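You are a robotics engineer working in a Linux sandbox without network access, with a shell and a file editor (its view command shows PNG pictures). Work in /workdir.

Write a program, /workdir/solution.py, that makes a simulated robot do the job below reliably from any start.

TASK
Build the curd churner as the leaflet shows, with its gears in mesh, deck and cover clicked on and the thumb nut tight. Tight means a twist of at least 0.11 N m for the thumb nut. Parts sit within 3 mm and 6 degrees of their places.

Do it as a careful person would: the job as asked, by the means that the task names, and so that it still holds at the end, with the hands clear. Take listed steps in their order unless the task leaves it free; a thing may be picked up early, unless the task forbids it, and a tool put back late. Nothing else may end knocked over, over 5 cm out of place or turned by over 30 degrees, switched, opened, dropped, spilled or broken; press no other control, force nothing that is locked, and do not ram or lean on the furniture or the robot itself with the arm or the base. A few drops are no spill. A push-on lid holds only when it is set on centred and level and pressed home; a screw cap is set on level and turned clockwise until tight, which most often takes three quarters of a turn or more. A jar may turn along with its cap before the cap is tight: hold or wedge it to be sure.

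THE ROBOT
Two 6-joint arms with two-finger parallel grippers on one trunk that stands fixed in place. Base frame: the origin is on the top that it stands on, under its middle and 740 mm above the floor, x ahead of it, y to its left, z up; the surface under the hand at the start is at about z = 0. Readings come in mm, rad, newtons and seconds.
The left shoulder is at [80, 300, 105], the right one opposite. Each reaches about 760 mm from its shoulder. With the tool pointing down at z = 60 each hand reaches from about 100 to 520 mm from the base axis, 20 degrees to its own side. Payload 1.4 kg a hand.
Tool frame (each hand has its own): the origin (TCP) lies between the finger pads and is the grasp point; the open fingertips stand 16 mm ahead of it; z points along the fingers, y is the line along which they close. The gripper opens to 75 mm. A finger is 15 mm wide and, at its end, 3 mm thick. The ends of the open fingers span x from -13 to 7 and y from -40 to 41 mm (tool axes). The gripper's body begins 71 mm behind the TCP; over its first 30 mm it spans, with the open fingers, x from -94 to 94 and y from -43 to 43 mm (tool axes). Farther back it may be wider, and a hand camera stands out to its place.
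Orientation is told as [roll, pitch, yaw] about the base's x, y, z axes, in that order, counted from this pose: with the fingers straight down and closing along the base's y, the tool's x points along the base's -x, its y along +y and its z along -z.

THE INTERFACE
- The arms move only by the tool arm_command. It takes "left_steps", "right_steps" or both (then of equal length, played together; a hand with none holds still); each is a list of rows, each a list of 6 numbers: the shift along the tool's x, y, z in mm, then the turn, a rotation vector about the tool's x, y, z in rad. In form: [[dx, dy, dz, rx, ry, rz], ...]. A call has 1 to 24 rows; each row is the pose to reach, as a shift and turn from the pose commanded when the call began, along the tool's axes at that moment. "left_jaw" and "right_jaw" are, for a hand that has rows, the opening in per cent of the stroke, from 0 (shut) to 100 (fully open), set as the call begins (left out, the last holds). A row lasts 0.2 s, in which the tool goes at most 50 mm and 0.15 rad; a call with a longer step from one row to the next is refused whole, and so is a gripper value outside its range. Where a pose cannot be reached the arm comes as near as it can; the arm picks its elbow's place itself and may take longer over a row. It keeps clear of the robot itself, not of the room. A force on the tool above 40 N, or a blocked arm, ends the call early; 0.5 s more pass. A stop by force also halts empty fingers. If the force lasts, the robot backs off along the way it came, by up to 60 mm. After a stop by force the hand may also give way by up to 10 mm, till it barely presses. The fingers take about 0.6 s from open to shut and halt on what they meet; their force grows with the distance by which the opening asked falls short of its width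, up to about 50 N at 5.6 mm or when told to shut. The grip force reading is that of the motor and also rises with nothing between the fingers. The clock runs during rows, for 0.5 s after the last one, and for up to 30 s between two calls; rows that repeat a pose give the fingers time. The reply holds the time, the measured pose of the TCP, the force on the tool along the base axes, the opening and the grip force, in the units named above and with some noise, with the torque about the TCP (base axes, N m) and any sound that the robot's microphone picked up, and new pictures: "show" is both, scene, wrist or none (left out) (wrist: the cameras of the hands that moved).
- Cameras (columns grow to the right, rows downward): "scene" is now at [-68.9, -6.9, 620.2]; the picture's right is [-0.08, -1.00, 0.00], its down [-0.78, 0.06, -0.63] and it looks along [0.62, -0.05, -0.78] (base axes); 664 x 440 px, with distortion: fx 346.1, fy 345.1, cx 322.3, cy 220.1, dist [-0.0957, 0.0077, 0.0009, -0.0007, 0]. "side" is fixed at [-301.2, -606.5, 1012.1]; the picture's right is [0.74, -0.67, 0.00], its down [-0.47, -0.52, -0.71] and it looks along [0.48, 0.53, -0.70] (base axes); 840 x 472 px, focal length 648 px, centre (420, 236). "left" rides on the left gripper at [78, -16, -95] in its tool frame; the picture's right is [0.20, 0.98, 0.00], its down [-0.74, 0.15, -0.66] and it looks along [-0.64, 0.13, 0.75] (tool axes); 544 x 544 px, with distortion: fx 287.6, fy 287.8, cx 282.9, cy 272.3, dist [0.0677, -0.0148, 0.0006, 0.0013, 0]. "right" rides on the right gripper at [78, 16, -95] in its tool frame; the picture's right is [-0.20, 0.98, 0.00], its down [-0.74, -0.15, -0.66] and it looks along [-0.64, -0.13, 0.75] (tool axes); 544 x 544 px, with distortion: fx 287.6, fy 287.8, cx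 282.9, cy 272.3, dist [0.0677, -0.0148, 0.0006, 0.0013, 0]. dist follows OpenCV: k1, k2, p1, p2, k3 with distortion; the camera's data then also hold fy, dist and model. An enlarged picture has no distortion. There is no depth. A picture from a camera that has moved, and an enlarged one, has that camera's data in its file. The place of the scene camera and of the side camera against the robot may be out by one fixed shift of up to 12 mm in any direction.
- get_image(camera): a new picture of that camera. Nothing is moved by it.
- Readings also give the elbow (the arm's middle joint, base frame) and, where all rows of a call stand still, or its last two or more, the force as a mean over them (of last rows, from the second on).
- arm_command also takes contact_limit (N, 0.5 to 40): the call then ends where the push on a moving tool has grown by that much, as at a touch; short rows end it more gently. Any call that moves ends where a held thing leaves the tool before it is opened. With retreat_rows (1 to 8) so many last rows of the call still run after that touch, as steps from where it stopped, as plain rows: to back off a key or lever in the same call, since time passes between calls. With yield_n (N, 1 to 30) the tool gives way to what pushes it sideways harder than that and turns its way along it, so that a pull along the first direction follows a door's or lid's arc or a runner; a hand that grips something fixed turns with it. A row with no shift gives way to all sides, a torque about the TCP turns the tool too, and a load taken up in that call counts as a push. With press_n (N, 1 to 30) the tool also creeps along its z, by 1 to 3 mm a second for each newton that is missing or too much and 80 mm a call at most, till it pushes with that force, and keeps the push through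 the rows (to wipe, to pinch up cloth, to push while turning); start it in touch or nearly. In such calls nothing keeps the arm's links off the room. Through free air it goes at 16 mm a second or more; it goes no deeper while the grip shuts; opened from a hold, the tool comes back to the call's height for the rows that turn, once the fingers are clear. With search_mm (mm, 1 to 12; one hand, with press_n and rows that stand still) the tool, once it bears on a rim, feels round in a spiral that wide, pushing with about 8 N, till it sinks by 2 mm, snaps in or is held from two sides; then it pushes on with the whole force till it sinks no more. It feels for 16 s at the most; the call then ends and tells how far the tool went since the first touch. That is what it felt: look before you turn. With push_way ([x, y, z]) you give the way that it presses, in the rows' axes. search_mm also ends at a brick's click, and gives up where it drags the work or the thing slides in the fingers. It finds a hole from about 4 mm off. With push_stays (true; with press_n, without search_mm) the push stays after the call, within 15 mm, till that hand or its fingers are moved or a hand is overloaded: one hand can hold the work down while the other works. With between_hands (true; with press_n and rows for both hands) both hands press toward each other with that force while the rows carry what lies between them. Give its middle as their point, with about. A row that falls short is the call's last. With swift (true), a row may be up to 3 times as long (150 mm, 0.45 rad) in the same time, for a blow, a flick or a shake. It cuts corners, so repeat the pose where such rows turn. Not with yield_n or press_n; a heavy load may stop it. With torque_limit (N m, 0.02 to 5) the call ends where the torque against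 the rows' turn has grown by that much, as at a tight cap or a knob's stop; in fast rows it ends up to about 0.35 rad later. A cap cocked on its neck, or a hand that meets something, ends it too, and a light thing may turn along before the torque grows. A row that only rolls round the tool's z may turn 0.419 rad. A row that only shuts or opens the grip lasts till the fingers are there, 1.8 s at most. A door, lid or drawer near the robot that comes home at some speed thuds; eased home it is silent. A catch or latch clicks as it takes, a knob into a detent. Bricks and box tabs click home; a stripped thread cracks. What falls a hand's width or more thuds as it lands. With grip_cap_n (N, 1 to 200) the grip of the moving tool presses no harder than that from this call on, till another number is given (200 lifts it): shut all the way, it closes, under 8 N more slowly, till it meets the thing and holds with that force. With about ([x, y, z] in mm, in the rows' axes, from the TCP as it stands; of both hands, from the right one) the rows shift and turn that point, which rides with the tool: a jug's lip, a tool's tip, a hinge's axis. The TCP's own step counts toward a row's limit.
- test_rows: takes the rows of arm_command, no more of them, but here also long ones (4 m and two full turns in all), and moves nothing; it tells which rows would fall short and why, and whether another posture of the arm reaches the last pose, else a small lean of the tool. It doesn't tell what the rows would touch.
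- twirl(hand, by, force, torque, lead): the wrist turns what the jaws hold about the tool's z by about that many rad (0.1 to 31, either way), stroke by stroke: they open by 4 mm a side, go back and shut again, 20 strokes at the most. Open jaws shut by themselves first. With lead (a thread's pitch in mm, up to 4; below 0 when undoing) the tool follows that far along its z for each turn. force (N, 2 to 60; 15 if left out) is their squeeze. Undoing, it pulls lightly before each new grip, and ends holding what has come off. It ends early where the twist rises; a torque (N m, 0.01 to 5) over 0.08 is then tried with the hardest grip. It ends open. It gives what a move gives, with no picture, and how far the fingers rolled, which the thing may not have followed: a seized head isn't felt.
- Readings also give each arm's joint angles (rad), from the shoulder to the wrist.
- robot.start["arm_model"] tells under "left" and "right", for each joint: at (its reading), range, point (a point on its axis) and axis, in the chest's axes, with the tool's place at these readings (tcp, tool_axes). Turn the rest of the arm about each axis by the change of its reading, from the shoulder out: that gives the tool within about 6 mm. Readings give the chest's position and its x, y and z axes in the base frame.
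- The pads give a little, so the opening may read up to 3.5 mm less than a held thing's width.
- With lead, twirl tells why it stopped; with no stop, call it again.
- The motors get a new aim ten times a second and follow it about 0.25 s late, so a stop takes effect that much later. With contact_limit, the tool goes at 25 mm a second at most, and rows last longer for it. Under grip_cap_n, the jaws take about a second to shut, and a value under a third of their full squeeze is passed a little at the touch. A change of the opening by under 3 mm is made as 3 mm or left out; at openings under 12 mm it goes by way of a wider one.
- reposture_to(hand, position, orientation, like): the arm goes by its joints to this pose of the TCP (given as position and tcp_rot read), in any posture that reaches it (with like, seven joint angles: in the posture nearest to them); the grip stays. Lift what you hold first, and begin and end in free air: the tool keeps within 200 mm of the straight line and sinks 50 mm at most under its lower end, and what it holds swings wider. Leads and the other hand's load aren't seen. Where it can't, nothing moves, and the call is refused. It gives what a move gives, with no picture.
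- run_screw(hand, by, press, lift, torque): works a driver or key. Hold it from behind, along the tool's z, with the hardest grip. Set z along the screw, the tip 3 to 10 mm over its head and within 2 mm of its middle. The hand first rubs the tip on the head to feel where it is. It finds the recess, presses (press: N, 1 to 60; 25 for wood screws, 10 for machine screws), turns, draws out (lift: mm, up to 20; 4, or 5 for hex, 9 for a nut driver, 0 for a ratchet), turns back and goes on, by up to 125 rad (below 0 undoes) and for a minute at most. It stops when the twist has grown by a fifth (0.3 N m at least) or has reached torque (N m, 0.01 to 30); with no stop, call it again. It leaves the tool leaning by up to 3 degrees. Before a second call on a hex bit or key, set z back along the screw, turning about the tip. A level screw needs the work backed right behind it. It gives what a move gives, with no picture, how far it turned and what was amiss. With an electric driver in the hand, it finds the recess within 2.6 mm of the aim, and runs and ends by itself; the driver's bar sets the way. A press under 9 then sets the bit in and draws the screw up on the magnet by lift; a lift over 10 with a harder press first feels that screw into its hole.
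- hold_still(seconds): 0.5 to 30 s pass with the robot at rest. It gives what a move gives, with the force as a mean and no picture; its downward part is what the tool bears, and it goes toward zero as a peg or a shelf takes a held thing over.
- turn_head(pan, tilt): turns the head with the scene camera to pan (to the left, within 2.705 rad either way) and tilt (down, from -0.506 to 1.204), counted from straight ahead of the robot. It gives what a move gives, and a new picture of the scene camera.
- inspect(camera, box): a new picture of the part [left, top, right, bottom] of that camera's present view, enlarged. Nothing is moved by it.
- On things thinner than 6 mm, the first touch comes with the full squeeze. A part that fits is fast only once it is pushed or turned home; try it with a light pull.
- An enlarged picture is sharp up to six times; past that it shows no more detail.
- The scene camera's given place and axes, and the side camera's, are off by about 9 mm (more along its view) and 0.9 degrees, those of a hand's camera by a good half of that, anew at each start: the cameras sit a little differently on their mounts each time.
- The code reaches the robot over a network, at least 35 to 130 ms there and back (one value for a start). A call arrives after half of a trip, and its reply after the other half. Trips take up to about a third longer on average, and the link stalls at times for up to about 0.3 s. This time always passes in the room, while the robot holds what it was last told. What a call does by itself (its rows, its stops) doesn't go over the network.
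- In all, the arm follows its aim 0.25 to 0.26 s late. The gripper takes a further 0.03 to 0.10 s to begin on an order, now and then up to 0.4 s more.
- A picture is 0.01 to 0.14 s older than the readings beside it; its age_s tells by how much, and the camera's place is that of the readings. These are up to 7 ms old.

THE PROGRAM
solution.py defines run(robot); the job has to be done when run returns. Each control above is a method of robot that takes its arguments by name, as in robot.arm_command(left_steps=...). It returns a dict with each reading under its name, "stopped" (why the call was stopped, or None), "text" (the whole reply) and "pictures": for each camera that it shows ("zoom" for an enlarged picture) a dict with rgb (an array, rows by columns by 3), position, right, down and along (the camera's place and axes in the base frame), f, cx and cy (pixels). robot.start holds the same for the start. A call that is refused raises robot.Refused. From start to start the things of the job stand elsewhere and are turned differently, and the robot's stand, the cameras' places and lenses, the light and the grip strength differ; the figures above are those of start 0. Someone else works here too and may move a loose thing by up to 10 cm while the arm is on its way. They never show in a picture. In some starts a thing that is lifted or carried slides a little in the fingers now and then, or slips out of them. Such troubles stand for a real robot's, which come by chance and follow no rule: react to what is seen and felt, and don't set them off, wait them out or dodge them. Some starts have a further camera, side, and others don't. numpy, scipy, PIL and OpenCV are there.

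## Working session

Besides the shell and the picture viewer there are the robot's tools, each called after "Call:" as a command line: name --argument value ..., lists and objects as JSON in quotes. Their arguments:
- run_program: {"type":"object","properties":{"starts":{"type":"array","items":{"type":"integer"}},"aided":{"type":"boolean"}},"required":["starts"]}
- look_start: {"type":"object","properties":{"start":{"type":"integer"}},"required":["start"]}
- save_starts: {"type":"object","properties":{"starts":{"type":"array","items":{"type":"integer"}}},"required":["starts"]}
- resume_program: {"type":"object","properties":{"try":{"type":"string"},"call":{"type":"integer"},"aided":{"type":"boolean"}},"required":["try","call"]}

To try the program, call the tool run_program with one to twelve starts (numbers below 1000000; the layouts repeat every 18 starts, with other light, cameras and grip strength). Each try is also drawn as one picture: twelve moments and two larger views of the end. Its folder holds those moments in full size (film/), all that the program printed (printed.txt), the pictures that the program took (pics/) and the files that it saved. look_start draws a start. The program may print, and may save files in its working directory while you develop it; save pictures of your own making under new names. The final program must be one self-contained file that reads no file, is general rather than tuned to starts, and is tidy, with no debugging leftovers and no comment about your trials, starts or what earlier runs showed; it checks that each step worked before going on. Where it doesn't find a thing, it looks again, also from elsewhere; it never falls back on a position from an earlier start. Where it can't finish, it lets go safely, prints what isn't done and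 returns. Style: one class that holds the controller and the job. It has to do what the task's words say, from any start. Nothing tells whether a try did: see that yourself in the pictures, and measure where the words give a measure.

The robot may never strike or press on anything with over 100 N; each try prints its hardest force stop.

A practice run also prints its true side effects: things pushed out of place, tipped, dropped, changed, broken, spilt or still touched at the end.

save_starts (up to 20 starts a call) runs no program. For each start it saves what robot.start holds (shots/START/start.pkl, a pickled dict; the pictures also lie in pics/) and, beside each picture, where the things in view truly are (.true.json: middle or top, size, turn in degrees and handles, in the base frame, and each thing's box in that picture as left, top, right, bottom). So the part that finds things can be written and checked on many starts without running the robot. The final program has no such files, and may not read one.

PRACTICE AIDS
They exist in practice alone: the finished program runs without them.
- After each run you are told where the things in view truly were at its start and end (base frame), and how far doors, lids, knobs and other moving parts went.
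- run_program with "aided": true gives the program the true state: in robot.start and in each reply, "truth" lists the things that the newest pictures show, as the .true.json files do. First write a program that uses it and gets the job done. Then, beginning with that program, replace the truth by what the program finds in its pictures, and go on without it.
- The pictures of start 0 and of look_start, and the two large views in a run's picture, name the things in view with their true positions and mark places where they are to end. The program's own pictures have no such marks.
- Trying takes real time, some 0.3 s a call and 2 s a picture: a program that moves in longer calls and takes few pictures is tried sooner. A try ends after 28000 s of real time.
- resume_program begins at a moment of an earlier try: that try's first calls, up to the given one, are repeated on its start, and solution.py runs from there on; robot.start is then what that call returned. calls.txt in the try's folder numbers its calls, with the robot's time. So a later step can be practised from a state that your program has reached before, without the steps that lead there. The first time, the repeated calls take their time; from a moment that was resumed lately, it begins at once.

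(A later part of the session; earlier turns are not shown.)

```bash
cd /workdir && cat job.py
```

```text
from plan import *

STIFFNESS = np.array([80, 80, 80, 10, 10, 10.0])
STICTION = np.array([0.0055, 0.011, 0.008, 0.007, 0.0055, 0.0065])
FINE = (2.5, 2, 1.5, 1, 0.8, 0.6, 0.5, 0.4, 0.4)


def step(kind, place, over, gates, push, yaw=0.0, turns=1):
    """A step of the leaflet, in the jar's frame.

    over: the height above its seat at which the part is free to move sideways; gates: the heights at which it
    has to find its way onto something; push: the force that seats it; yaw, turns: how it may be turned."""
    return Record(kind=kind, place=place, over=over, gates=gates, push=push, part=None,
                  yaws=np.radians(yaw) + np.arange(turns) * 2 * np.pi / turns)


def leaflet():
    return [step(BEATER, (*PINS[0], 7), 69, [14], 3, 17.24, 12), step(BEATER, (*PINS[1], 7), 69, [14], 3, 12.76, 12),
            step(DECK, (0, 0, 64.7), 33, [19, 5.3], 20),
            step(SMALL_GEAR, (*PINS[0], 75.3), 24, [15], 3, 17.24, 12), step(SMALL_GEAR, (*PINS[1], 75.3), 24, [15], 3, 12.76, 12),
            step(BIG_GEAR, (*POST, 75.3), 62, [55.9, 46, 8], 3, 0, 26),
            step(COVER, (0, 0, 89.8), 48, [25.6, 14.6, 5], 20),
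            step(CRANK, (*POST, 109.6), 28, [11], 4),
            step(NUT, (*POST, 121.5), 17, [9.7], 3, 0, 24)]


class Trouble(Exception):
    """A step did not work."""


def read_pose(reply, hand):
    return frame(reply[hand + '_position'], Rotation.from_euler('xyz', reply[hand + '_tcp_rot']).as_matrix() @ DOWN)


class Churner:
    def __init__(self, robot):
        self.robot, self.reply, self.heard = robot, robot.start, ''
        self.arms = [new_arm(robot.start, hand) for hand in ('left', 'right')]
        self.lenses = dict(robot.start['pictures'])
        for arm in self.arms:
            arm.ordered = read_pose(robot.start, arm.hand)
            arm.mount = inverse(arm.ordered) @ as_view(self.lenses[arm.hand]).read
            arm.joints, arm.sag, arm.stick = joints_for(arm, arm.ordered), np.zeros(6), STICTION.copy()
            arm.side, arm.held = np.sign(arm.points[0, 1]), None
        self.steps, self.loose, self.jar = leaflet(), [], None
        self.take(robot.start)

    def take(self, reply):
        """Take in the readings of a reply."""
        self.reply = reply
        self.heard += ''.join(line for line in reply['text'].split('\n') if line.startswith('heard'))
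        if 'heard' in reply['text']: self.note([line for line in reply['text'].split('\n') if line.startswith('heard')][0])  # dev
        for arm in self.arms:
            joints = joints_for(arm, read_pose(reply, arm.hand))
            moved = np.where(np.abs(joints - arm.joints) > 0.003, joints - arm.joints, 0)
            arm.ways = np.where(moved != 0, np.sign(moved), arm.ways)
            forget(arm, np.linalg.norm(moved))
            arm.joints, arm.opening = joints, reply[arm.hand + '_opening']

    def tool(self, arm):
        return true_tool(arm, arm.joints)

    def reposture(self, arm, joints):
        """Give the arm an absolute aim, so that its commanded pose is known."""
        arm.ordered = chain(arm, joints)[0]
        angles = Rotation.from_matrix(arm.ordered[:3, :3] @ DOWN).as_euler('xyz')
        self.take(self.robot.reposture_to(hand=arm.hand, position=arm.ordered[:3, 3].tolist(),
                                          orientation=angles.tolist()))

    def drive(self, arm, aims, opening=None, **options):
        """Send the joints' aims as rows. Returns why the arm stopped early, if it did."""
        poses = [arm.ordered]
        for aim in aims:
            last, step = poses[-1], offset(chain(arm, np.clip(aim, *(arm.limits + [[0.04], [-0.04]])))[0], poses[-1])
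            count = int(max(np.linalg.norm(step[:3]) / 45, np.linalg.norm(step[3:]) / 0.14)) + 1
            poses += [nudged(last, step * part / count) for part in range(1, count + 1)]
        if opening is not None:
            options[arm.hand + '_jaw'] = float(np.clip(opening / 0.75, 0, 100))
        for first in range(1, len(poses), 24):
            steps = [inverse(arm.ordered) @ pose for pose in poses[first:first + 24]]
            options[arm.hand + '_steps'] = [[*step[:3, 3].tolist(), *rotvec(step).tolist()] for step in steps]
            self.take(self.robot.arm_command(**options))
            arm.ordered = arm.ordered @ steps[-1]
            if self.reply['stopped']:
                why = self.reply['stopped']
                self.reposture(arm, arm.joints + arm.sag)
                return why

    def follow(self, arm, path, free=True, **options):
        """Lead the joints' readings along a path, making up for their sag and friction."""
        wanted, ways, aims = arm.joints, np.zeros(6), []
        for joints in path:
            moving = np.abs(joints - wanted) > 0.0012
            ways = np.where(moving, np.sign(joints - wanted), ways)
            wanted = np.where(moving, joints, wanted)
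            aims.append(wanted + arm.sag + ways * arm.stick)
        stopped = self.drive(arm, aims, **options)
        if free and not stopped:
            short = np.clip(wanted - arm.joints, -0.012, 0.012) * np.abs(ways)
            arm.sag = np.clip(arm.sag + 0.3 * short, -0.05, 0.05)
            arm.stick = np.clip(arm.stick + 0.12 * short * ways, 0.4 * STICTION, 3 * STICTION)
        return stopped

    def swing(self, arm, *stations, **options):
        """Move joint by joint through the stations, easing in and out."""
        stations = np.array([arm.joints, *stations])
        length = np.r_[0, np.cumsum(np.abs(np.diff(stations, axis=0) * [1, 1, 1, 0.8, 0.7, 0.6]).max(1) + 1e-9)]
        marks = length[-1] * (1 - np.cos(np.linspace(0, np.pi, int(length[-1] / 0.055) + 5)[1:])) / 2
        return self.follow(arm, np.array([np.interp(marks, length, column) for column in stations.T]).T, **options)

    def glide(self, arm, goal, pace=8.0, **options):
        """Move the tool straight to its true goal, by about so many mm a row."""
        start = self.tool(arm)
        step = offset(goal, start)
        count = int(max(np.linalg.norm(step[:3]), 150 * np.linalg.norm(step[3:])) / pace) + 2
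        parts = np.sin(np.linspace(0, np.pi / 2, count + 1)[1:])
        path = readings_for(arm, np.array([nudged(start, step * part) for part in parts]), arm.joints)
        if np.isnan(path).any():
            raise Trouble('the %s hand cannot reach its goal' % arm.hand)
        return self.follow(arm, path, **options)

    def home_in(self, arm, goal, point, allowed=(0.5, 0.5, 1.2, 0.01, 0.01, 0.012), tries=5):
        """Bring the tool to its goal, judged at a point in the tool's frame, by moving as few joints as serve."""
        goal = goal @ frame(point)
        for _ in range(tries):
            miss = offset(goal, self.tool(arm) @ frame(point)) / allowed
            if np.abs(miss).max() < 1:
                return True
            tool, points, axes = chain(arm, arm.joints)
            slopes = (np.c_[np.cross(axes, carry(tool, point) - points), axes] / allowed).T
            choices = []
            for code in range(1, 64):
                used = slopes * (code >> np.arange(6) & 1)
                step = np.linalg.solve(used.T @ used + 1e-6 * np.eye(6), used.T @ miss)
                if not (np.abs(step[used.any(0)]) < 0.0013).any():
                    choices.append((np.sum((miss - used @ step) ** 2) + np.sum((0.0018 * used) ** 2), code, step))
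            if choices:
                self.follow(arm, [arm.joints + min(choices)[2]] * 2)
        return False

    def rest_joints(self, arm):
        return joints_for(arm, pointing([-20, 600 * arm.side, 200], 1.83 * arm.side, 0.35))

    def zoom(self, camera, sights, margin=0.0):
        """An enlarged picture around some lines of sight (camera axes), with a margin in radians."""
        lens = self.lenses[camera]
        size = np.array(lens['rgb'].shape[1::-1])
        matrix = np.array([[lens['f'], 0, lens['cx']], [0, lens.get('fy', lens['f']), lens['cy']], [0, 0, 1]])
        flat = np.clip(sights[:, :2] / np.maximum(sights[:, 2:], 1e-3), -1.3, 1.3)
        pixels = cv2.projectPoints(np.c_[flat, np.ones(len(flat))], np.zeros(3), np.zeros(3), matrix,
                                   np.array(lens.get('dist', np.zeros(5)), float))[0][:, 0]
        low, high = pixels.min(0) - margin * lens['f'], pixels.max(0) + margin * lens['f']
        half = size * np.clip(((high - low) / size).max(), 1 / 6, 1) / 2
        centre = np.clip((low + high) / 2, half, size - half)
        return self.enlarge(camera, np.r_[centre - half, centre + half])

    def enlarge(self, camera, box):
        return self.robot.inspect(camera=camera, box=[int(round(edge)) for edge in box])['pictures']['zoom']

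    def panorama(self):
        """A sharp view of the whole work top."""
        width, height = self.lenses['scene']['rgb'].shape[1::-1]
        boxes = [np.array([left, top, left + 0.3, top + 0.3]) * [width, height, width, height]
                 for top in (0.29, 0.53) for left in np.linspace(0, 0.7, 4)]
        return as_view(stitched([self.enlarge('scene', box) for box in boxes], 1100), self.head)

    def scene_view(self, things, margin=0.03):
        points = np.concatenate([carry(thing.pose, thing.shape.points) for thing in things])
        return as_view(self.zoom('scene', carry(inverse(self.head.pose), points), margin), self.head)

    def robot_blinds(self):
        return [part for arm in self.arms for part in
                [blind(limbs(arm))] + [blind(shape, self.tool(arm)) for shape in (fingers(arm.opening, FINGER), HOUSING, BRACKET)]]

    def get_bearings(self):
        """Turn the head to the work, and set the head's camera right by the board, which gives the frame."""
        reply = self.robot.turn_head(pan=0.08, tilt=0.98)
        self.take(reply)
        self.lenses['scene'], self.head = reply['pictures']['scene'], None
        view = self.panorama()
        self.head = view.rig
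        rough, self.grey = find_board(view)
        fits = []
        for shift in (0, -7, 7, -14):
            board = loosen(body(BOARD, frame(shift * X) @ rough), [200, 200, 0.01], [0.001, 0.001, 20])
            self.head.pose = view.read
            loosen(self.head, 10, 0.9)
            settle([view], [board], (12, 10, 8, 6, 5, 4, 3, 2, 1.5, 1, 1))
            fits.append((agreement(view, board)[0], board, self.head.pose))
        _, self.board, self.head.pose = max(fits, key=lambda fit: fit[0])
        self.head.info = self.board.info = None
        self.pegs = [body(PEG, self.board.pose @ frame((*peg, 0))) for peg in PEGS]
        return view

    def survey(self, view, kinds, known=()):
        """Find things of these kinds in a view of the work top."""
        masks, found = colour_masks(view, self.grey), []
        corners = project(view, np.array([[x, y, 10] for x, y in ((60, -470), (60, 570), (545, 570), (545, -470))]))
        area = cv2.fillConvexPoly(np.zeros(view.tone.shape[:2], np.uint8), corners.astype(np.int32), 1)
        blinds = self.robot_blinds() + list(known)
        for part in blinds:
            area &= 1 - cv2.dilate(silhouette(view, part, area.shape), np.ones((7, 7)))
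        for sought in kinds:
            options = candidates(view, sought, masks[sought.colour] & area, self.board, found + blinds)
            if options and options[0][0] > 0.5:
                found.append(options[0][1])
                area &= 1 - cv2.dilate(silhouette(view, found[-1], area.shape), np.ones((7, 7)))
        return found

    def mounted(self):
        return [step.part for step in self.steps if step.part is not None]

    def things(self, *but):
        return [thing for thing in [self.jar, *self.mounted(), *self.loose, *self.pegs]
                if not any(thing is other for other in but)]

    def obstacles(self, *but):
        room = [body(STOCK, self.board.pose), body(TRUNK, frame()),
                body(BACKDROP, self.board.pose @ frame((0, 160, -BOARD_TOP), turn(-X * 0.5)))]
        return self.things(*but) + room + [body(FOOT, base_shift(arm) @ frame(arm.points[0] * [1, 1, 0])) for arm in self.arms]

    def hand_view(self, arm, thing, rig):
        points = carry(inverse(rig.pose) @ thing.pose, thing.kind.hull)
        doubt = 0 if rig.info is None else np.trace(np.linalg.inv(rig.info)[3:, 3:]) ** 0.5
        return as_view(self.zoom(arm.hand, points, 0.05 + 2 * doubt), rig)

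    def hand_rig(self, arm):
        """The hand's camera, as loose as the arm's errors are in doubt."""
        forget(arm, 0.05)
        camera, slopes = camera_slopes(arm, arm.joints)
        return Record(pose=camera, guess=camera, info=np.linalg.inv(slopes @ arm.doubt @ slopes.T), slopes=slopes)

    def find_fingers(self, arm):
        """Learn how the hand's camera sits on the hand from where it sees the open fingers."""
        mount, slopes = true_mount(arm), np.eye(len(arm.errors))[MOUNT]
        rig = Record(pose=mount, guess=mount, info=np.linalg.inv(arm.doubt[MOUNT, MOUNT]))
        tips, sight = body(kind('fingers', fingers(75), []), frame()), unit(TIP * Z - mount[:3, 3])
        view = as_view(self.zoom(arm.hand, carry(inverse(mount), fingers(75, FINGER[3:]).points), 0.1), rig)
        seen = matches(view, tips, [frame(sight * depth) for depth in range(-16, 17, 4)], 16, (), 0.8)
        share = place_camera(view, tips, seen[:5], FINE)
        self.show(view, [tips], 'fingers', offset(rig.pose, mount) * [1, 1, 1, 57, 57, 57])  # dev
        if share > 0.5:
            learn(arm, slopes, offset(rig.pose, mount), rig.doubt)
        return share > 0.5

    def find_arm(self, arm):
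        """Learn an arm's errors from where its camera sees everything on the board."""
        world = body(kind('world', merged([self.board, *self.things()], self.jar.pose), []), self.jar.pose)
        world.kind.hull, rig = JAR.hull, self.hand_rig(arm)
        view = as_view(self.enlarge(arm.hand, [0, 0, *self.lenses[arm.hand]['rgb'].shape[1::-1]]), rig)
        sigma, hand = np.linalg.cholesky(np.linalg.inv(rig.info)), [blind(fingers(arm.opening, FINGER), self.tool(arm))]
        draws = np.random.default_rng(0).normal(size=(30, 6)) @ sigma.T
        poses = [rig.guess @ inverse(nudged(rig.guess, draw)) @ world.pose for draw in [np.zeros(6), *draws]]
        seen = matches(view, world, poses, 35, hand, 3)
        share = place_camera(view, world, seen[:5], (10, 8, 6, 5, 4, 3, *FINE[:6]), hand)
        hand = [blind(hand[0].shape, rig.pose @ inverse(true_mount(arm)))]
        settle([view], [loosen(world, 0.7, 0.15)], FINE[3:], hand)
        self.record(arm, view, None, world, self.things(), hand)  # dev
        self.show(view, [world], 'world', offset(rig.pose, rig.guess) * [1, 1, 1, 57, 57, 57], hand)  # dev
        if share > 0.55:
            learn(arm, rig.slopes, offset(rig.pose, rig.guess), rig.doubt)
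        return share > 0.55

    def get_ready(self):
        """Clear the view, find everything, and learn how each arm differs from its readings."""
        for arm in self.arms:
            up = joints_for(arm, pointing([380, 300 * arm.side, 175], 0, 0.3))
            self.reposture(arm, up)
            self.drive(arm, [up] * 2, opening=75)
            self.find_fingers(arm)
            self.swing(arm, self.rest_joints(arm))
        found = self.survey(self.get_bearings(), [DECK, JAR, BIG_GEAR, CRANK, COVER, NUT, SMALL_GEAR, SMALL_GEAR, BEATER, BEATER])
        self.jar = next(thing for thing in found if thing.kind is JAR)
        self.loose = [thing for thing in found if thing is not self.jar]
        for arm in self.arms:
            way = self.jar.pose[:3, 3] - arm.points[0]
            for height, yaw, lean in ((170, 0, 0.1), (140, 0.8, 0.2), (140, -0.8, 0.2)):
                place = self.jar.pose[:3, 3] - 60 * unit(way * [1, 1, 0]) + height * Z
                tool = eased(arm, pointing(place, np.arctan2(way[1], way[0]) + yaw, lean))
                self.swing(arm, readings_for(arm, tool, arm.joints))
                self.find_arm(arm)
            self.park(arm)

    def look(self, arm, thing, parts=(), reach=8):
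        """Measure a resting thing, made of the given parts, from the head and a hand, and learn the arm's errors."""
        others, rig, before = self.things(thing, *parts), self.hand_rig(arm), thing.pose
        flat = tilt_of(before) < 0.03
        loosen(thing, [3, 3, 0.2 if flat else 1.5], [0.1, 0.1, 4] if flat else 5, frame(middle(thing)))
        turned = [spin(Z * angle, middle(thing)) for angle in (0, -0.06, 0.06)]
        scene, blinds = self.scene_view([thing]), others + self.robot_blinds()
        if agreement(scene, thing, blinds)[0] < 0.45:
            thing.pose = matches(scene, thing, [pose @ before for pose in turned], reach, blinds)[0]
        settle([scene], [thing], FINE, blinds)
        share, count = agreement(scene, thing, blinds)
        views = [scene] if share > 0.4 and count > 25 else []
        thing.pose = thing.pose if views else before
        view = self.hand_view(arm, thing, rig)
        seen = matches(view, thing, [pose @ thing.pose for pose in turned], reach, blinds, 0.8)[0]
        rig.pose = thing.pose @ inverse(seen) @ rig.pose
        settle(views + [view], [thing], FINE, blinds)
        if len(thing.kind.aliases):
            aliases = [body(thing.kind, thing.pose @ spin(Z * angle)) for angle in (0, *thing.kind.aliases)]
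            change = inverse(thing.pose) @ max(aliases, key=lambda alias: agreement(view, alias, blinds)[0]).pose
            thing.pose, thing.guess = thing.pose @ change, thing.guess @ change
            settle(views + [view], [thing], FINE[3:], blinds)
        thing.info, share = None, agreement(view, thing, blinds)[0]
        self.record(arm, view, scene, thing, parts, blinds)  # dev
        self.show(view, [thing], 'look', np.r_[offset(rig.pose, rig.guess) * [1, 1, 1, 57, 57, 57], offset(thing.pose, before) * [1, 1, 1, 57, 57, 57]], blinds, scene)  # dev
        if share < 0.3:
            thing.pose = before
            raise Trouble('the %s is not where it was' % thing.kind.name)
        learn(arm, rig.slopes, offset(rig.pose, rig.guess), rig.doubt)

    def assembly(self):
        """The jar and what is clicked onto it, as one thing; and its parts."""
        parts = [self.jar] + [part for part in self.mounted() if part.kind in (DECK, COVER)]
        return body(kind('churner', merged(parts, self.jar.pose), []), self.jar.pose), parts

    def look_at_jar(self, arm):
        whole, parts = self.assembly()
        if arm.held is not None:
            arm.held.pose = self.tool(arm) @ arm.grip
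        self.look(arm, whole, parts)
        change = whole.pose @ inverse(self.jar.pose)
        for part in [self.jar, *self.mounted()]:
            part.pose = change @ part.pose

    def check_grip(self, arm, with_head=False):
        """Measure how the held thing sits between the fingers."""
        thing, tool = arm.held, self.tool(arm)
        if arm.opening < arm.width - 5:
            arm.held = None
            raise Trouble('the %s is not in the hand' % thing.kind.name)
        pinch = carry(arm.grip, arm.pinch)
        centred = frame(-pinch[1] * Y) @ spin(np.cross(arm.grip[:3, 2], unit(arm.grip[:3, 2] * [1, 0, 1])), pinch) @ arm.grip
        thing.pose = tool @ centred
        site = frame(carry(thing.pose, arm.pinch), np.c_[np.cross(tool[:3, 1], thing.pose[:3, 2]), tool[:3, 1], thing.pose[:3, 2]])
        loosen(thing, [2, 0.25, 2], [0.5, 4, 5], site)
        blinds = self.things(thing) + self.robot_blinds()
        view = self.hand_view(arm, thing, Record(pose=tool @ true_mount(arm), info=None))
        scene = self.scene_view([thing]) if with_head else None
        poses = [site @ spin(Y * angle) @ inverse(site) @ thing.pose for angle in (0, -0.06, 0.06, -0.12, 0.12)]
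        thing.pose = matches(view, thing, poses, 6, blinds, 0.6)[0]
        settle([view], [thing], FINE, blinds)
        if with_head:
            settle([view, scene], [thing], FINE[2:], blinds)
        thing.info, share = None, agreement(view, thing, blinds)[0]
        self.record(arm, view, scene, thing, (), blinds)  # dev
        self.show(view, [thing], 'grip', offset(inverse(tool) @ thing.pose, arm.grip) * [1, 1, 1, 57, 57, 57], blinds, scene)  # dev
        if share < 0.3:
            raise Trouble('the %s is not seen in the hand' % thing.kind.name)
        arm.grip = inverse(tool) @ thing.pose

    def travel(self, arm, goal, opening=None):
        """Go up as far as needed, across, and down to a goal."""
        start, balls = self.tool(arm), hand_balls(arm, max(arm.opening, opening or 0))
        if arm.held is not None:
            hull = arm.held.kind.hull
            hull = carry(arm.grip, hull[::len(hull) // 80 + 1])
            balls = np.r_[balls, np.c_[hull, np.ones(len(hull))]]
        things = self.obstacles(arm.held) + [self.board]
        for height in np.arange(min(start[2, 3], goal[2, 3]), 300, 10):
            tops = [eased(arm, raised(pose, max(0, height - pose[2, 3]))) for pose in (start, goal)]
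            ends = readings_for(arm, np.array(tops), arm.joints)
            if np.isnan(ends).any():
                continue
            path = np.linspace(*ends, int(np.abs(ends[1] - ends[0]).max() / 0.04) + 2)
            if clearance(np.array([true_tool(arm, joints) for joints in path]), balls, things).min() > 14:
                break
        else:
            raise Trouble('no clear way for the %s hand' % arm.hand)
        if tops[0][2, 3] > start[2, 3]:
            self.glide(arm, tops[0], 12)
        self.swing(arm, ends[1], opening=opening)
        if tops[1][2, 3] > goal[2, 3]:
            self.glide(arm, eased(arm, goal), 10)

    def park(self, arm):
        if np.abs(arm.joints - self.rest_joints(arm)).max() > 0.1:
            self.travel(arm, true_tool(arm, self.rest_joints(arm)))

    def jaws(self, arm, opening):
        self.drive(arm, [joints_for(arm, arm.ordered)] * 4, opening=opening)

    def press(self, arm, force, point):
        """Push straight down through a point with so many newtons, and ease off again."""
        _, points, axes = chain(arm, arm.joints)
        lever = carry(inverse(base_shift(arm)), point) - points
        give = -force * 1e-3 * np.cross(axes, lever)[:, 2] / STIFFNESS
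        give += arm.stick * np.clip(give / arm.stick, -1, 1)
        rest = arm.joints + arm.sag
        self.drive(arm, [rest + give * part for part in (0.2, 0.4, 0.6, 0.8, 1, 1)])
        self.note('press', force, self.reply[arm.hand + '_contact_force'])  # dev
        self.drive(arm, [arm.joints + arm.sag + give * part for part in (0.6, 0.3, 0.1)])

    def carries(self, thing, goals, costs, lift, most=None):
        """For each goal, the best way to carry a thing there in one go; the best of them first."""
        grips, others, best = grips_of(thing), self.obstacles(thing.original if hasattr(thing, 'original') else thing), {}
        for arm in self.arms:
            picks = thing.pose @ grips.poses
            cost = burden(arm, picks, grips.widths + 16, others, [thing, self.board], grips.costs + 3 * (1 + picks[:, 2, 2]))
            kept = np.argsort(cost)[:np.isfinite(cost).sum()][:most]
            if not len(kept):
                continue
            places = goals[:, None] @ grips.poses[kept]
            total = cost[kept] + np.reshape(costs, (-1, 1)) + strain(arm, raised(places, lift))
            total = burden(arm, places.reshape(-1, 4, 4), np.tile(grips.widths[kept] + 8, len(goals)), others, [self.board],
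                           total.ravel()).reshape(total.shape)
            for index, row in enumerate(total):
                if row.min() < (best[index].cost if index in best else np.inf):
                    grip = kept[row.argmin()]
                    best[index] = Record(cost=row.min(), arm=arm, thing=thing, goal=goals[index], final=False,
                                         grip=grips.poses[grip], width=grips.widths[grip], pinch=grips.pinches[grip])
        return sorted(best.values(), key=lambda option: option.cost)

    def seats(self, step):
        """The poses that a part may have in its seat, and what speaks against each."""
        yaws, costs = step.yaws, np.zeros(len(step.yaws))
        if step.kind is SMALL_GEAR:
            beater = next(other.part for other in self.steps if other.place[:2] == step.place[:2])
            costs = 30 * np.abs(wrapped(yaws - yaw_of(inverse(self.jar.pose) @ beater.pose), np.pi / 2))
        if step.kind is BIG_GEAR:
            costs = 4 * np.abs(wrapped(yaws, np.pi / 3))
        return np.array([self.jar.pose @ frame(step.place, turn(Z * yaw)) for yaw in yaws]), costs

    def plan(self, thing, step):
        options = self.carries(thing, *self.seats(step), step.over)
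        if not options:
            raise Trouble('no way to carry the %s' % thing.kind.name)
        options[0].final = True
        return options[0]

    def above(self, tool, thing):
        """The tool raised till its fingertips are well clear of a thing."""
        top = carry(thing.pose, thing.kind.hull)[:, 2].max()
        return raised(tool, max(20, top + 14 - carry(tool, fingers(40).points)[:, 2].min()))

    def pick(self, plan):
        arm, thing = plan.arm, plan.thing
        self.travel(arm, self.above(thing.pose @ plan.grip, thing), plan.width + 16)
        self.look(arm, thing)
        self.glide(arm, eased(arm, self.above(thing.pose @ plan.grip, thing)))
        self.glide(arm, raised(thing.pose @ plan.grip, 4))
        self.look(arm, thing)
        self.home_in(arm, thing.pose @ plan.grip, carry(inverse(plan.grip), plan.pinch), (0.8, 0.8, 0.8, 0.02, 0.02, 0.03))
        self.jaws(arm, 0)
        self.note('gripped', arm.opening, plan.width)  # dev
        arm.held, arm.grip, arm.width, arm.pinch = thing, inverse(self.tool(arm)) @ thing.pose, plan.width, plan.pinch
        self.glide(arm, eased(arm, raised(self.tool(arm), 20)))
        self.check_grip(arm)

    def release(self, arm):
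        thing = arm.held
        thing.pose, arm.held = self.tool(arm) @ arm.grip, None
        self.jaws(arm, arm.width + 8)
        self.glide(arm, eased(arm, self.above(self.tool(arm), thing)))

    def insert(self, arm, step):
        """Bring the held part into its seat."""
        goals, costs = self.seats(step)
        tools = goals @ inverse(arm.grip)
        costs = burden(arm, tools, np.full(len(tools), arm.width + 8), self.obstacles(arm.held), [self.board],
                       costs + strain(arm, raised(tools, step.over)))
        if not np.isfinite(costs.min()):
            raise Trouble('the %s cannot be brought in as it is held' % step.kind.name)
        seat = inverse(self.jar.pose) @ goals[costs.argmin()]

        def at(height):
            return raised(self.jar.pose @ seat, height) @ inverse(arm.grip)

        def height():
            self.note('off', offset(self.tool(arm) @ arm.grip, self.jar.pose @ seat) * [1, 1, 1, 57, 57, 57])  # dev
            return (self.tool(arm) @ arm.grip)[2, 3] - (self.jar.pose @ seat)[2, 3]

        def line_up(level):
            self.glide(arm, at(level + 2))
            for _ in range(3):
                self.look_at_jar(arm)
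                self.check_grip(arm, True)
                before = arm.joints
                self.home_in(arm, at(level), arm.grip[:3, 3])
                height()  # dev
                if np.abs(arm.joints - before).max() < 0.008:
                    break

        def passes(gate):
            self.glide(arm, at(max(gate - 7, -1.5)), 2.5, free=False)
            return height() < max(gate - 3.5, 2)

        self.travel(arm, at(step.over + 4))
        if step.over > step.gates[0] + 15:
            self.look_at_jar(arm)
            self.check_grip(arm, True)
            self.glide(arm, at(step.over))
        if step.kind is NUT:
            line_up(step.gates[0] + 3)
            self.snap()  # dev
            return
        for gate in step.gates:
            for attempt in range(6):
                if attempt % 2 == 0 and (attempt or gate == step.gates[0]):
                    line_up(gate + 3)
                else:
                    self.glide(arm, at(gate + 3), 4, free=False)
                    self.home_in(arm, at(gate + 3), arm.grip[:3, 3], tries=3)
                    height()  # dev
                if passes(gate):
                    break
            else:
                raise Trouble('the %s does not go in' % step.kind.name)
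        self.glide(arm, at(-1), 2.5, free=False)
        self.press(arm, step.push, (self.tool(arm) @ arm.grip)[:3, 3])
        height()  # dev
        step.part = arm.held
        self.loose = [thing for thing in self.loose if thing is not arm.held]
        self.release(arm)
        step.part.pose = self.jar.pose @ seat

    def build(self):
        if self.jar is None:  # dev
            self.get_ready()
        for step in self.steps:
            if step.part is not None:  # dev
                continue  # dev
            self.snap()  # dev
            plan = min((self.plan(thing, step) for thing in self.loose if thing.kind is step.kind), key=lambda plan: plan.cost)
            self.note('STEP', step.kind.name, plan.arm.hand, plan.cost, np.degrees(tilt_of(plan.grip @ spin(X * np.pi))))  # dev
            for arm in self.arms:
                if arm is not plan.arm:
                    self.park(arm)
            self.pick(plan)
            self.insert(plan.arm, step)
            if step.kind is not NUT:
                self.look_at_jar(plan.arm)
```

```bash
cd /workdir && cat vis.py kin.py
```

```text
import cv2
import numpy as np
from types import SimpleNamespace as Record
from scipy.spatial.transform import Rotation

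X, Y, Z = np.eye(3)


def turn(vector):
    return cv2.Rodrigues(np.asarray(vector, float).reshape(3, 1))[0]


def rotvec(matrix):
    return Rotation.from_matrix(matrix[:3, :3]).as_rotvec()


def frame(place=(0, 0, 0), axes=None):
    pose = np.eye(4)
    pose[:3, 3] = place
    if axes is not None:
        pose[:3, :3] = axes
    return pose


def spin(vector, about=(0, 0, 0)):
    axes = turn(vector)
    return frame(about - axes @ about, axes)


def inverse(pose):
    return np.linalg.inv(pose)


def carry(pose, points):
    return np.asarray(points, float) @ pose[:3, :3].T + pose[:3, 3]


def offset(pose, origin):
    """Shift and turn, along the outer axes, that lead from origin to pose."""
    return np.r_[pose[:3, 3] - origin[:3, 3], rotvec(pose[:3, :3] @ origin[:3, :3].T)]


def nudged(pose, step):
    return frame(pose[:3, 3] + step[:3], turn(step[3:]) @ pose[:3, :3])


def unit(vector):
    return vector / (np.linalg.norm(vector, axis=-1, keepdims=True) + 1e-12)


def ring(radius, z, n=36, at=(0, 0), phase=0.0):
    angle = phase + np.arange(n) * 2 * np.pi / n
    return np.c_[at[0] + radius * np.cos(angle), at[1] + radius * np.sin(angle), np.full(n, z)]


def lathe(profile, **how):
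    return [ring(radius, z, **how) for radius, z in profile]


def rounded(half_x, half_y, radius, z, at=(0, 0)):
    angle = (np.arange(4)[:, None] + np.linspace(0, 1, 8)).ravel() * np.pi / 2
    corner = np.repeat([[1, 1], [-1, 1], [-1, -1], [1, -1]], 8, axis=0) * [half_x - radius, half_y - radius]
    return np.c_[at + corner + radius * np.c_[np.cos(angle), np.sin(angle)], np.full(32, z)]


def teeth(count, flank, z, phase=0.0):
    """Outline of a gear; flank lists (radius, half width) of a tooth from root to tip."""
    radius, half = np.array(flank, float).T
    side = np.arcsin(half / radius)
    angle = (phase + np.arange(count)[:, None] * 2 * np.pi / count + np.r_[-side, side[::-1]]).ravel()
    radius = np.tile(np.r_[radius, radius[::-1]], count)
    return np.c_[radius * np.cos(angle), radius * np.sin(angle), np.full(len(angle), z)]


def mesh(solids, clear=(), crease=0.72):
    """Triangles and edges of lofted solids. A solid of one ring is a mark, such as the mouth of a hole."""
    points, faces, opaque = [], [], []
    for index, rings in enumerate(list(solids) + list(clear)):
        first, n = len(points), len(rings[0])
        points += list(np.concatenate(rings)) + [rings[0].mean(0), rings[-1].mean(0)]
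        here, ahead = first + np.arange(n), first + (np.arange(n) + 1) % n
        top = n * (len(rings) - 1)
        new = [np.c_[here + top, ahead + top, np.full(n, len(points) - 1)]]
        if top:
            new.append(np.c_[ahead, here, np.full(n, len(points) - 2)])
        for low in range(0, top, n):
            new += [np.c_[here + low, ahead + low, ahead + low + n], np.c_[here + low, ahead + low + n, here + low + n]]
        faces += new
        opaque += [index < len(solids) and top > 0] * n * len(new)
    points, faces = np.array(points), np.concatenate(faces)
    corners = points[faces]
    normals = unit(np.cross(corners[:, 1] - corners[:, 0], corners[:, 2] - corners[:, 0]))
    beside = {}
    for index, (a, b, c) in enumerate(faces.tolist()):
        for pair in ((a, b), (b, c), (c, a)):
            beside.setdefault((min(pair), max(pair)), []).append(index)
    edges = np.array([pair + (near[0], near[-1]) for pair, near in beside.items()])
    bend = np.where(edges[:, 2] == edges[:, 3], -1, (normals[edges[:, 2]] * normals[edges[:, 3]]).sum(1))
    keep = bend < 0.9999
    return Record(points=points, faces=faces, normals=normals, opaque=np.array(opaque),
                  edges=edges[keep], sharp=bend[keep] < crease)


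def merged(bodies, origin):
    """One mesh out of the bodies' meshes, in the frame of the given pose."""
    points, faces, normals, edges = [], [], [], []
    for body in bodies:
        pose, first_point, first_face = inverse(origin) @ body.pose, sum(map(len, points)), sum(map(len, faces))
        points.append(carry(pose, body.shape.points))
        faces.append(body.shape.faces + first_point)
        normals.append(body.shape.normals @ pose[:3, :3].T)
        edges.append(body.shape.edges + [first_point, first_point, first_face, first_face])
    points, faces, normals, edges, opaque, sharp = map(np.concatenate, (
        points, faces, normals, edges, [body.shape.opaque for body in bodies], [body.shape.sharp for body in bodies]))
    return Record(points=points, faces=faces, normals=normals, opaque=opaque, edges=edges, sharp=sharp)


def as_view(picture, rig=None):
    """A picture made ready for measuring: brightness and two colour channels on a log scale."""
    tone = np.log(picture['rgb'].astype(np.float32) + 16)
    tone = tone @ np.float32([[1 / 3, 0.8, 0.4], [1 / 3, -0.8, 0.4], [1 / 3, 0, -0.8]])
    left, _, right = np.linalg.svd(np.array([picture[name] for name in ('right', 'down', 'along')]).T)
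    read = frame(picture['position'], left @ right)
    return Record(rgb=picture['rgb'], tone=tone, f=picture['f'], centre=np.array([picture['cx'], picture['cy']]),
                  size=np.array(tone.shape[1::-1]), read=read, rig=rig or Record(pose=read, guess=read, info=None))


def project(view, points):
    local = carry(inverse(view.rig.pose), points)
    return view.centre + view.f * local[..., :2] / np.maximum(local[..., 2:], 1)


def hidden(eye, points, bodies, slack=0.5):
    """Which points the bodies hide from the eye."""
    rays, covered = (points - eye).astype(np.float32), np.zeros(len(points), bool)
    length = np.linalg.norm(rays, axis=1)
    for body in bodies:
        corner = (carry(body.pose, body.shape.points) - eye).astype(np.float32)
        middle = (corner.min(0) + corner.max(0)) / 2
        near = np.linalg.norm(np.cross(rays, middle), axis=1) / length < np.linalg.norm(corner - middle, axis=1).max()
        a, b, c = corner[body.shape.faces[body.shape.opaque]].transpose(1, 0, 2)
        sides = np.stack([np.cross(b, a), np.cross(c, b), np.cross(a, c)])
        volume = (sides[0] * c).sum(1)
        sides, volume = sides[:, volume > 1e-3], volume[volume > 1e-3]
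        near &= ~covered
        if near.any() and len(volume):
            share = sides @ rays[near].T
            ahead = share.sum(0) * (1 - slack / length[near]) > volume[:, None]
            covered[near] = ((share.min(0) > 0) & ahead).any(0)
    return covered


def outline(view, body, others=(), spacing=5.0):
    """Samples of the edges of a body that a view shows: points and directions in the body's frame."""
    shape = body.shape
    eye = carry(inverse(body.pose), view.rig.pose[:3, 3])
    front = (shape.normals * (eye - shape.points[shape.faces[:, 0]])).sum(1) > 0
    one, two = front[shape.edges[:, 2]], front[shape.edges[:, 3]]
    shown = (one != two) | (shape.sharp & one)
    edges = shape.edges[shown]
    pixels = project(view, carry(body.pose, shape.points))
    length = np.linalg.norm(pixels[edges[:, 1]] - pixels[edges[:, 0]], axis=1).clip(1e-6, 4000)
    total = np.cumsum(length)
    marks = np.arange(spacing / 2, total[-1] if len(total) else 0, spacing)
    which = np.searchsorted(total, marks)
    part = 1 - (total[which] - marks) / length[which]
    start, way = shape.points[edges[which, 0]], shape.points[edges[which, 1]] - shape.points[edges[which, 0]]
    points = start + part[:, None] * way
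    world = carry(body.pose, points)
    pixels = project(view, world)
    keep = ((pixels > 4) & (pixels < view.size - 5)).all(1) & ((world - view.rig.pose[:3, 3]) @ view.rig.pose[:3, 2] > 20)
    keep[keep] = ~hidden(view.rig.pose[:3, 3], world[keep], [body, *(other for other in others if other is not body)])
    return Record(points=points[keep], ways=unit(way[keep]))


def edge_pixels(view, pose, samples):
    world = carry(pose, samples.points)
    pixels = project(view, world)
    along = unit(project(view, world + 0.01 * samples.ways @ pose[:3, :3].T) - pixels)
    return pixels, np.c_[-along[:, 1], along[:, 0]]


def edge_offsets(view, pixels, normals, reach):
    """For each sample: how far along its normal the picture has an edge, and how clear that edge is."""
    steps = np.arange(-np.ceil(2 * reach) - 2, np.ceil(2 * reach) + 2.1)
    along = np.c_[normals[:, 1], -normals[:, 0]]
    profile = 0
    for slide in (-2, -1, 0, 1, 2):
        spots = (pixels + slide * along)[:, None] + steps[:, None] * normals[:, None] - 0.5
        profile = profile + cv2.remap(view.tone, spots.astype(np.float32), None, cv2.INTER_LINEAR,
                                      borderMode=cv2.BORDER_REPLICATE) / 5
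    profile = cv2.GaussianBlur(profile, (5, 1), 0.8)
    slope = np.linalg.norm(profile[:, 2:] - profile[:, :-2], axis=2)
    before, middle, after = slope[:, :-2], slope[:, 1:-1], slope[:, 2:]
    clear = middle ** 2 / (middle ** 2 + 0.04 ** 2)
    merit = ((middle >= before) & (middle > after)) * clear * middle ** 0.3 * np.exp(-0.5 * (steps[2:-2] / reach) ** 2)
    rows, best = np.arange(len(pixels)), merit.argmax(1)
    before, middle, after = before[rows, best], middle[rows, best], after[rows, best]
    fine = 0.5 * (before - after) / np.minimum(before - 2 * middle + after, -1e-6)
    return steps[2:-2][best] + fine.clip(-0.5, 0.5), clear[rows, best] * (merit[rows, best] > 0)


def spread(shift, angle):
    """Information matrix for a pose known to so many mm and degrees (one number, or one for each axis)."""
    return np.diag(np.r_[np.ones(3) * shift, np.ones(3) * np.radians(angle)] ** -2.0)


def settle(views, bodies, reaches, blinds=(), spacing=5.0):
    """Fit the poses of the bodies and cameras that have a prior to the edges in the views.

    Views of one camera share a rig. Returns the information matrix of each fitted pose."""
    rigs = list({id(view.rig): view.rig for view in views}.values())
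    loose = [thing for thing in rigs + list(bodies) if thing.info is not None]
    slot = {id(thing): slice(6 * index, 6 * index + 6) for index, thing in enumerate(loose)}
    samples = {}
    for turn_, reach in enumerate(reaches):
        rows = []
        for view in views:
            for body in bodies:
                if turn_ % 3 == 0:
                    samples[id(view), id(body)] = outline(view, body, [*bodies, *blinds], spacing)
                found = samples[id(view), id(body)]
                if len(found.points):
                    rows.append(edge_rows(view, body, found, reach, slot))
        matrix, pull = np.zeros((6 * len(loose),) * 2), np.zeros(6 * len(loose))
        for thing in loose:
            matrix[slot[id(thing)], slot[id(thing)]] = thing.info
            pull[slot[id(thing)]] = -thing.info @ offset(thing.pose, thing.guess)
        step, total = np.zeros(len(pull)), matrix
        if rows:
            slopes, gaps, weights, scales = (np.concatenate(column) for column in zip(*rows))
            for width in (1.2, 0.8, 0.6):
                weighted = slopes.T * (weights * spacing / 20 / (1 + ((gaps - slopes @ step) / (width * scales)) ** 2) ** 2)
                total = matrix + weighted @ slopes
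                step = np.linalg.solve(total, pull + weighted @ gaps)
        for thing in loose:
            thing.pose = nudged(thing.pose, step[slot[id(thing)]])
    doubt = np.linalg.inv(total)
    for thing in loose:
        thing.doubt = doubt[slot[id(thing)], slot[id(thing)]]


def edge_rows(view, body, samples, reach, slot):
    """Least-squares rows, in mm, that draw the samples of a body onto the edges of a view."""
    camera = view.rig.pose
    world = carry(body.pose, samples.points)
    local = carry(inverse(camera), world)
    grain = local[:, 2] / view.f
    pixels, normals = edge_pixels(view, body.pose, samples)
    span = max(1.3, min(reach / np.median(grain), 25))
    gaps, clear = edge_offsets(view, pixels, normals, span)
    push = np.c_[normals, -(normals * local[:, :2]).sum(1) / local[:, 2]] @ camera[:3, :3].T
    slopes = np.zeros((len(gaps), 6 * len(slot)))
    for thing, sign in ((body, 1), (view.rig, -1)):
        if id(thing) in slot:
            slopes[:, slot[id(thing)]] += sign * np.c_[push, np.cross(world - thing.pose[:3, 3], push)]
    return slopes, gaps * grain, clear / ((0.5 * grain) ** 2 + 0.15 ** 2), span * grain


def agreement(view, body, others=(), spacing=4.0):
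    """The share of a body's visible edges that the picture bears out, and how many samples there were."""
    samples = outline(view, body, others, spacing)
    if not len(samples.points):
        return 0.0, 0
    grain = np.linalg.norm(body.pose[:3, 3] - view.rig.pose[:3, 3]) / view.f
    span = max(1.2, 0.3 / grain)
    gaps, clear = edge_offsets(view, *edge_pixels(view, body.pose, samples), 1.5 * span)
    return float(np.mean(clear * np.exp(-0.5 * (gaps / (0.7 * span)) ** 2))), len(gaps)
from vis import *

JOINTS = [0, 1, 3, 4, 5, 6]
ZEROS, BASE, MOUNT, PLAY, FLEX, LOCAL = (slice(first, first + 6) for first in range(0, 36, 6))
ERROR_SIZES = np.r_[0.02, 0.02, 0.02, 0.045, 0.045, 0.05,
                    10, 10, 4, 0.015, 0.015, 0.001,
                    5, 5, 5, 0.006, 0.006, 0.006,
                    0.003, 0.0005, 0.0005, 0.001, 0.001, 0.001,
                    0.002, 0.002, 0.002, 0.012, 0.012, 0.012,
                    0.0015, 0.0015, 0.0015, 0.002, 0.002, 0.002]


def new_arm(start, hand):
    """An arm's geometry, with the estimate of how it differs from its readings."""
    model, chest = start['arm_model'][hand], np.array(start['chest position'])
    left, _, right = np.linalg.svd(np.array(model['tool_axes']).T)
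    arm = Record(hand=hand, at=np.array(model['at'])[JOINTS], limits=np.array(model['range'])[JOINTS].T,
                 points=np.array(model['point'])[JOINTS] + chest, axes=unit(np.array(model['axis'])[JOINTS]),
                 tool=frame(model['tcp'] + chest, left @ right),
                 errors=np.zeros(len(ERROR_SIZES)), doubt=np.diag(ERROR_SIZES ** 2), ways=np.zeros(6))
    across, ahead, roll = arm.axes[1], unit(np.cross(arm.axes[5], arm.axes[1])), arm.axes[5]
    wrist = arm.points[5] + roll * ((arm.points[4] - arm.points[5]) @ roll)
    arm.wrist = carry(inverse(arm.tool), wrist)
    arm.lengths = np.linalg.norm(np.cross(np.diff([*arm.points[1:4], wrist], axis=0), across), axis=1)
    arm.shoulder = np.array([np.linalg.norm((arm.points[1] - arm.points[0])[:2]), arm.points[1, 2]])
    ahead *= np.sign(ahead @ np.cross(across, Z))
    arm.signs = np.sign((arm.axes * [Z, across, across, across, ahead, arm.tool[:3, 2]]).sum(1))
    arm.zeros = arm.at - arm.signs * link_angles(arm, arm.tool)
    return arm


def link_angles(arm, tools):
    """The angles between the links that bring the tool to the given poses; nan where they are out of reach."""
    wrist = tools[..., :3, :3] @ arm.wrist + tools[..., :3, 3] - [*arm.points[0, :2], arm.shoulder[1]]
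    out, along, back = unit(wrist * [1, 1, 0]), tools[..., :3, 2], -tools[..., :3, 0]
    across = np.cross(Z, out)
    ahead = unit(np.cross(along, across))
    link = np.cross(across, ahead)
    upper, fore, last = arm.lengths
    span = wrist - arm.shoulder[0] * out - last * link
    length = np.linalg.norm(span, axis=-1)

    def angle(one, other, axis):
        return np.arctan2((np.cross(one, other) * axis).sum(-1), (one * other).sum(-1))

    with np.errstate(invalid='ignore'):
        rise = np.arccos((length ** 2 + upper ** 2 - fore ** 2) / (2 * length * upper))
        fall = np.arccos((length ** 2 + fore ** 2 - upper ** 2) / (2 * length * fore))
    slope = angle(out, span, across)
    return np.stack([angle(X, out, Z), slope - rise, rise + fall, angle(out, ahead, across) - slope - fall,
                     angle(link, along, ahead), angle(ahead, back, along)], -1)


def joints_for(arm, tools):
    return arm.zeros + arm.signs * link_angles(arm, tools)


def chain(arm, joints):
    """The tool's pose at these joint angles, and a point on each joint's axis with its direction."""
    pose, points, axes = np.eye(4), [], []
    for point, axis, angle in zip(arm.points, arm.axes, joints - arm.at):
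        points.append(carry(pose, point))
        axes.append(pose[:3, :3] @ axis)
        pose = pose @ spin(axis * angle, point)
    return pose @ arm.tool, np.array(points), np.array(axes)


def weight_torques(arm, joints):
    """Roughly what each joint bears of the arm's weight, in N m."""
    tool, points, axes = chain(arm, joints)
    masses = np.array([0, 1.2, 1.0, 0.4, 0.4, 0.7])
    middles = np.array([points[0], points[1:3].mean(0), points[2:4].mean(0), *points[4:], carry(tool, [-40, 0, -90])])
    return np.array([masses[joint:] @ np.cross(middles[joint:] - points[joint], -9.81e-3 * Z) @ axes[joint]
                     for joint in range(6)])


def joint_errors(arm, joints, ways):
    errors = arm.errors
    return errors[ZEROS] + errors[PLAY] * ways + errors[FLEX] * weight_torques(arm, joints) + errors[LOCAL]


def base_shift(arm):
    return frame(arm.errors[BASE][:3]) @ spin(arm.errors[BASE][3:], arm.points[0])


def true_tool(arm, joints):
    return base_shift(arm) @ chain(arm, joints + joint_errors(arm, joints, arm.ways))[0]


def true_mount(arm):
    return nudged(arm.mount, arm.errors[MOUNT])


def readings_for(arm, tools, near):
    """The joint readings at which the tool truly has these poses, with the errors as they are near a posture."""
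    return joints_for(arm, inverse(base_shift(arm)) @ tools) - joint_errors(arm, near, arm.ways)


def camera_slopes(arm, joints):
    """The hand camera's true pose, and how it changes with each of the arm's errors."""
    tool, points, axes = chain(arm, joints + joint_errors(arm, joints, arm.ways))
    camera = tool @ true_mount(arm)
    by_joint = np.r_[np.cross(axes, camera[:3, 3] - points).T, axes.T]
    by_base = np.eye(6)
    by_base[:3, 3:] = np.cross(np.eye(3), camera[:3, 3] - points[0]).T
    slopes = np.c_[by_joint, by_base, np.kron(np.eye(2), tool[:3, :3]), by_joint * arm.ways,
                   by_joint * weight_torques(arm, joints), by_joint]
    return base_shift(arm) @ camera, slopes


def learn(arm, slopes, change, doubt):
    """Take in that a quantity with these slopes was found changed by so much, with so much doubt left."""
    before = slopes @ arm.doubt @ slopes.T
    gain = arm.doubt @ slopes.T @ np.linalg.inv(before)
    arm.errors = arm.errors + gain @ change
    arm.doubt = arm.doubt + gain @ (doubt - before) @ gain.T


def forget(arm, travel):
    """What was learnt about one posture fades as the joints travel (rad)."""
    kept = np.ones(len(ERROR_SIZES))
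    kept[LOCAL] = np.exp(-travel / 0.6)
    arm.errors = arm.errors * kept
    arm.doubt = arm.doubt * np.outer(kept, kept) + np.diag((1 - kept ** 2) * ERROR_SIZES ** 2)
```

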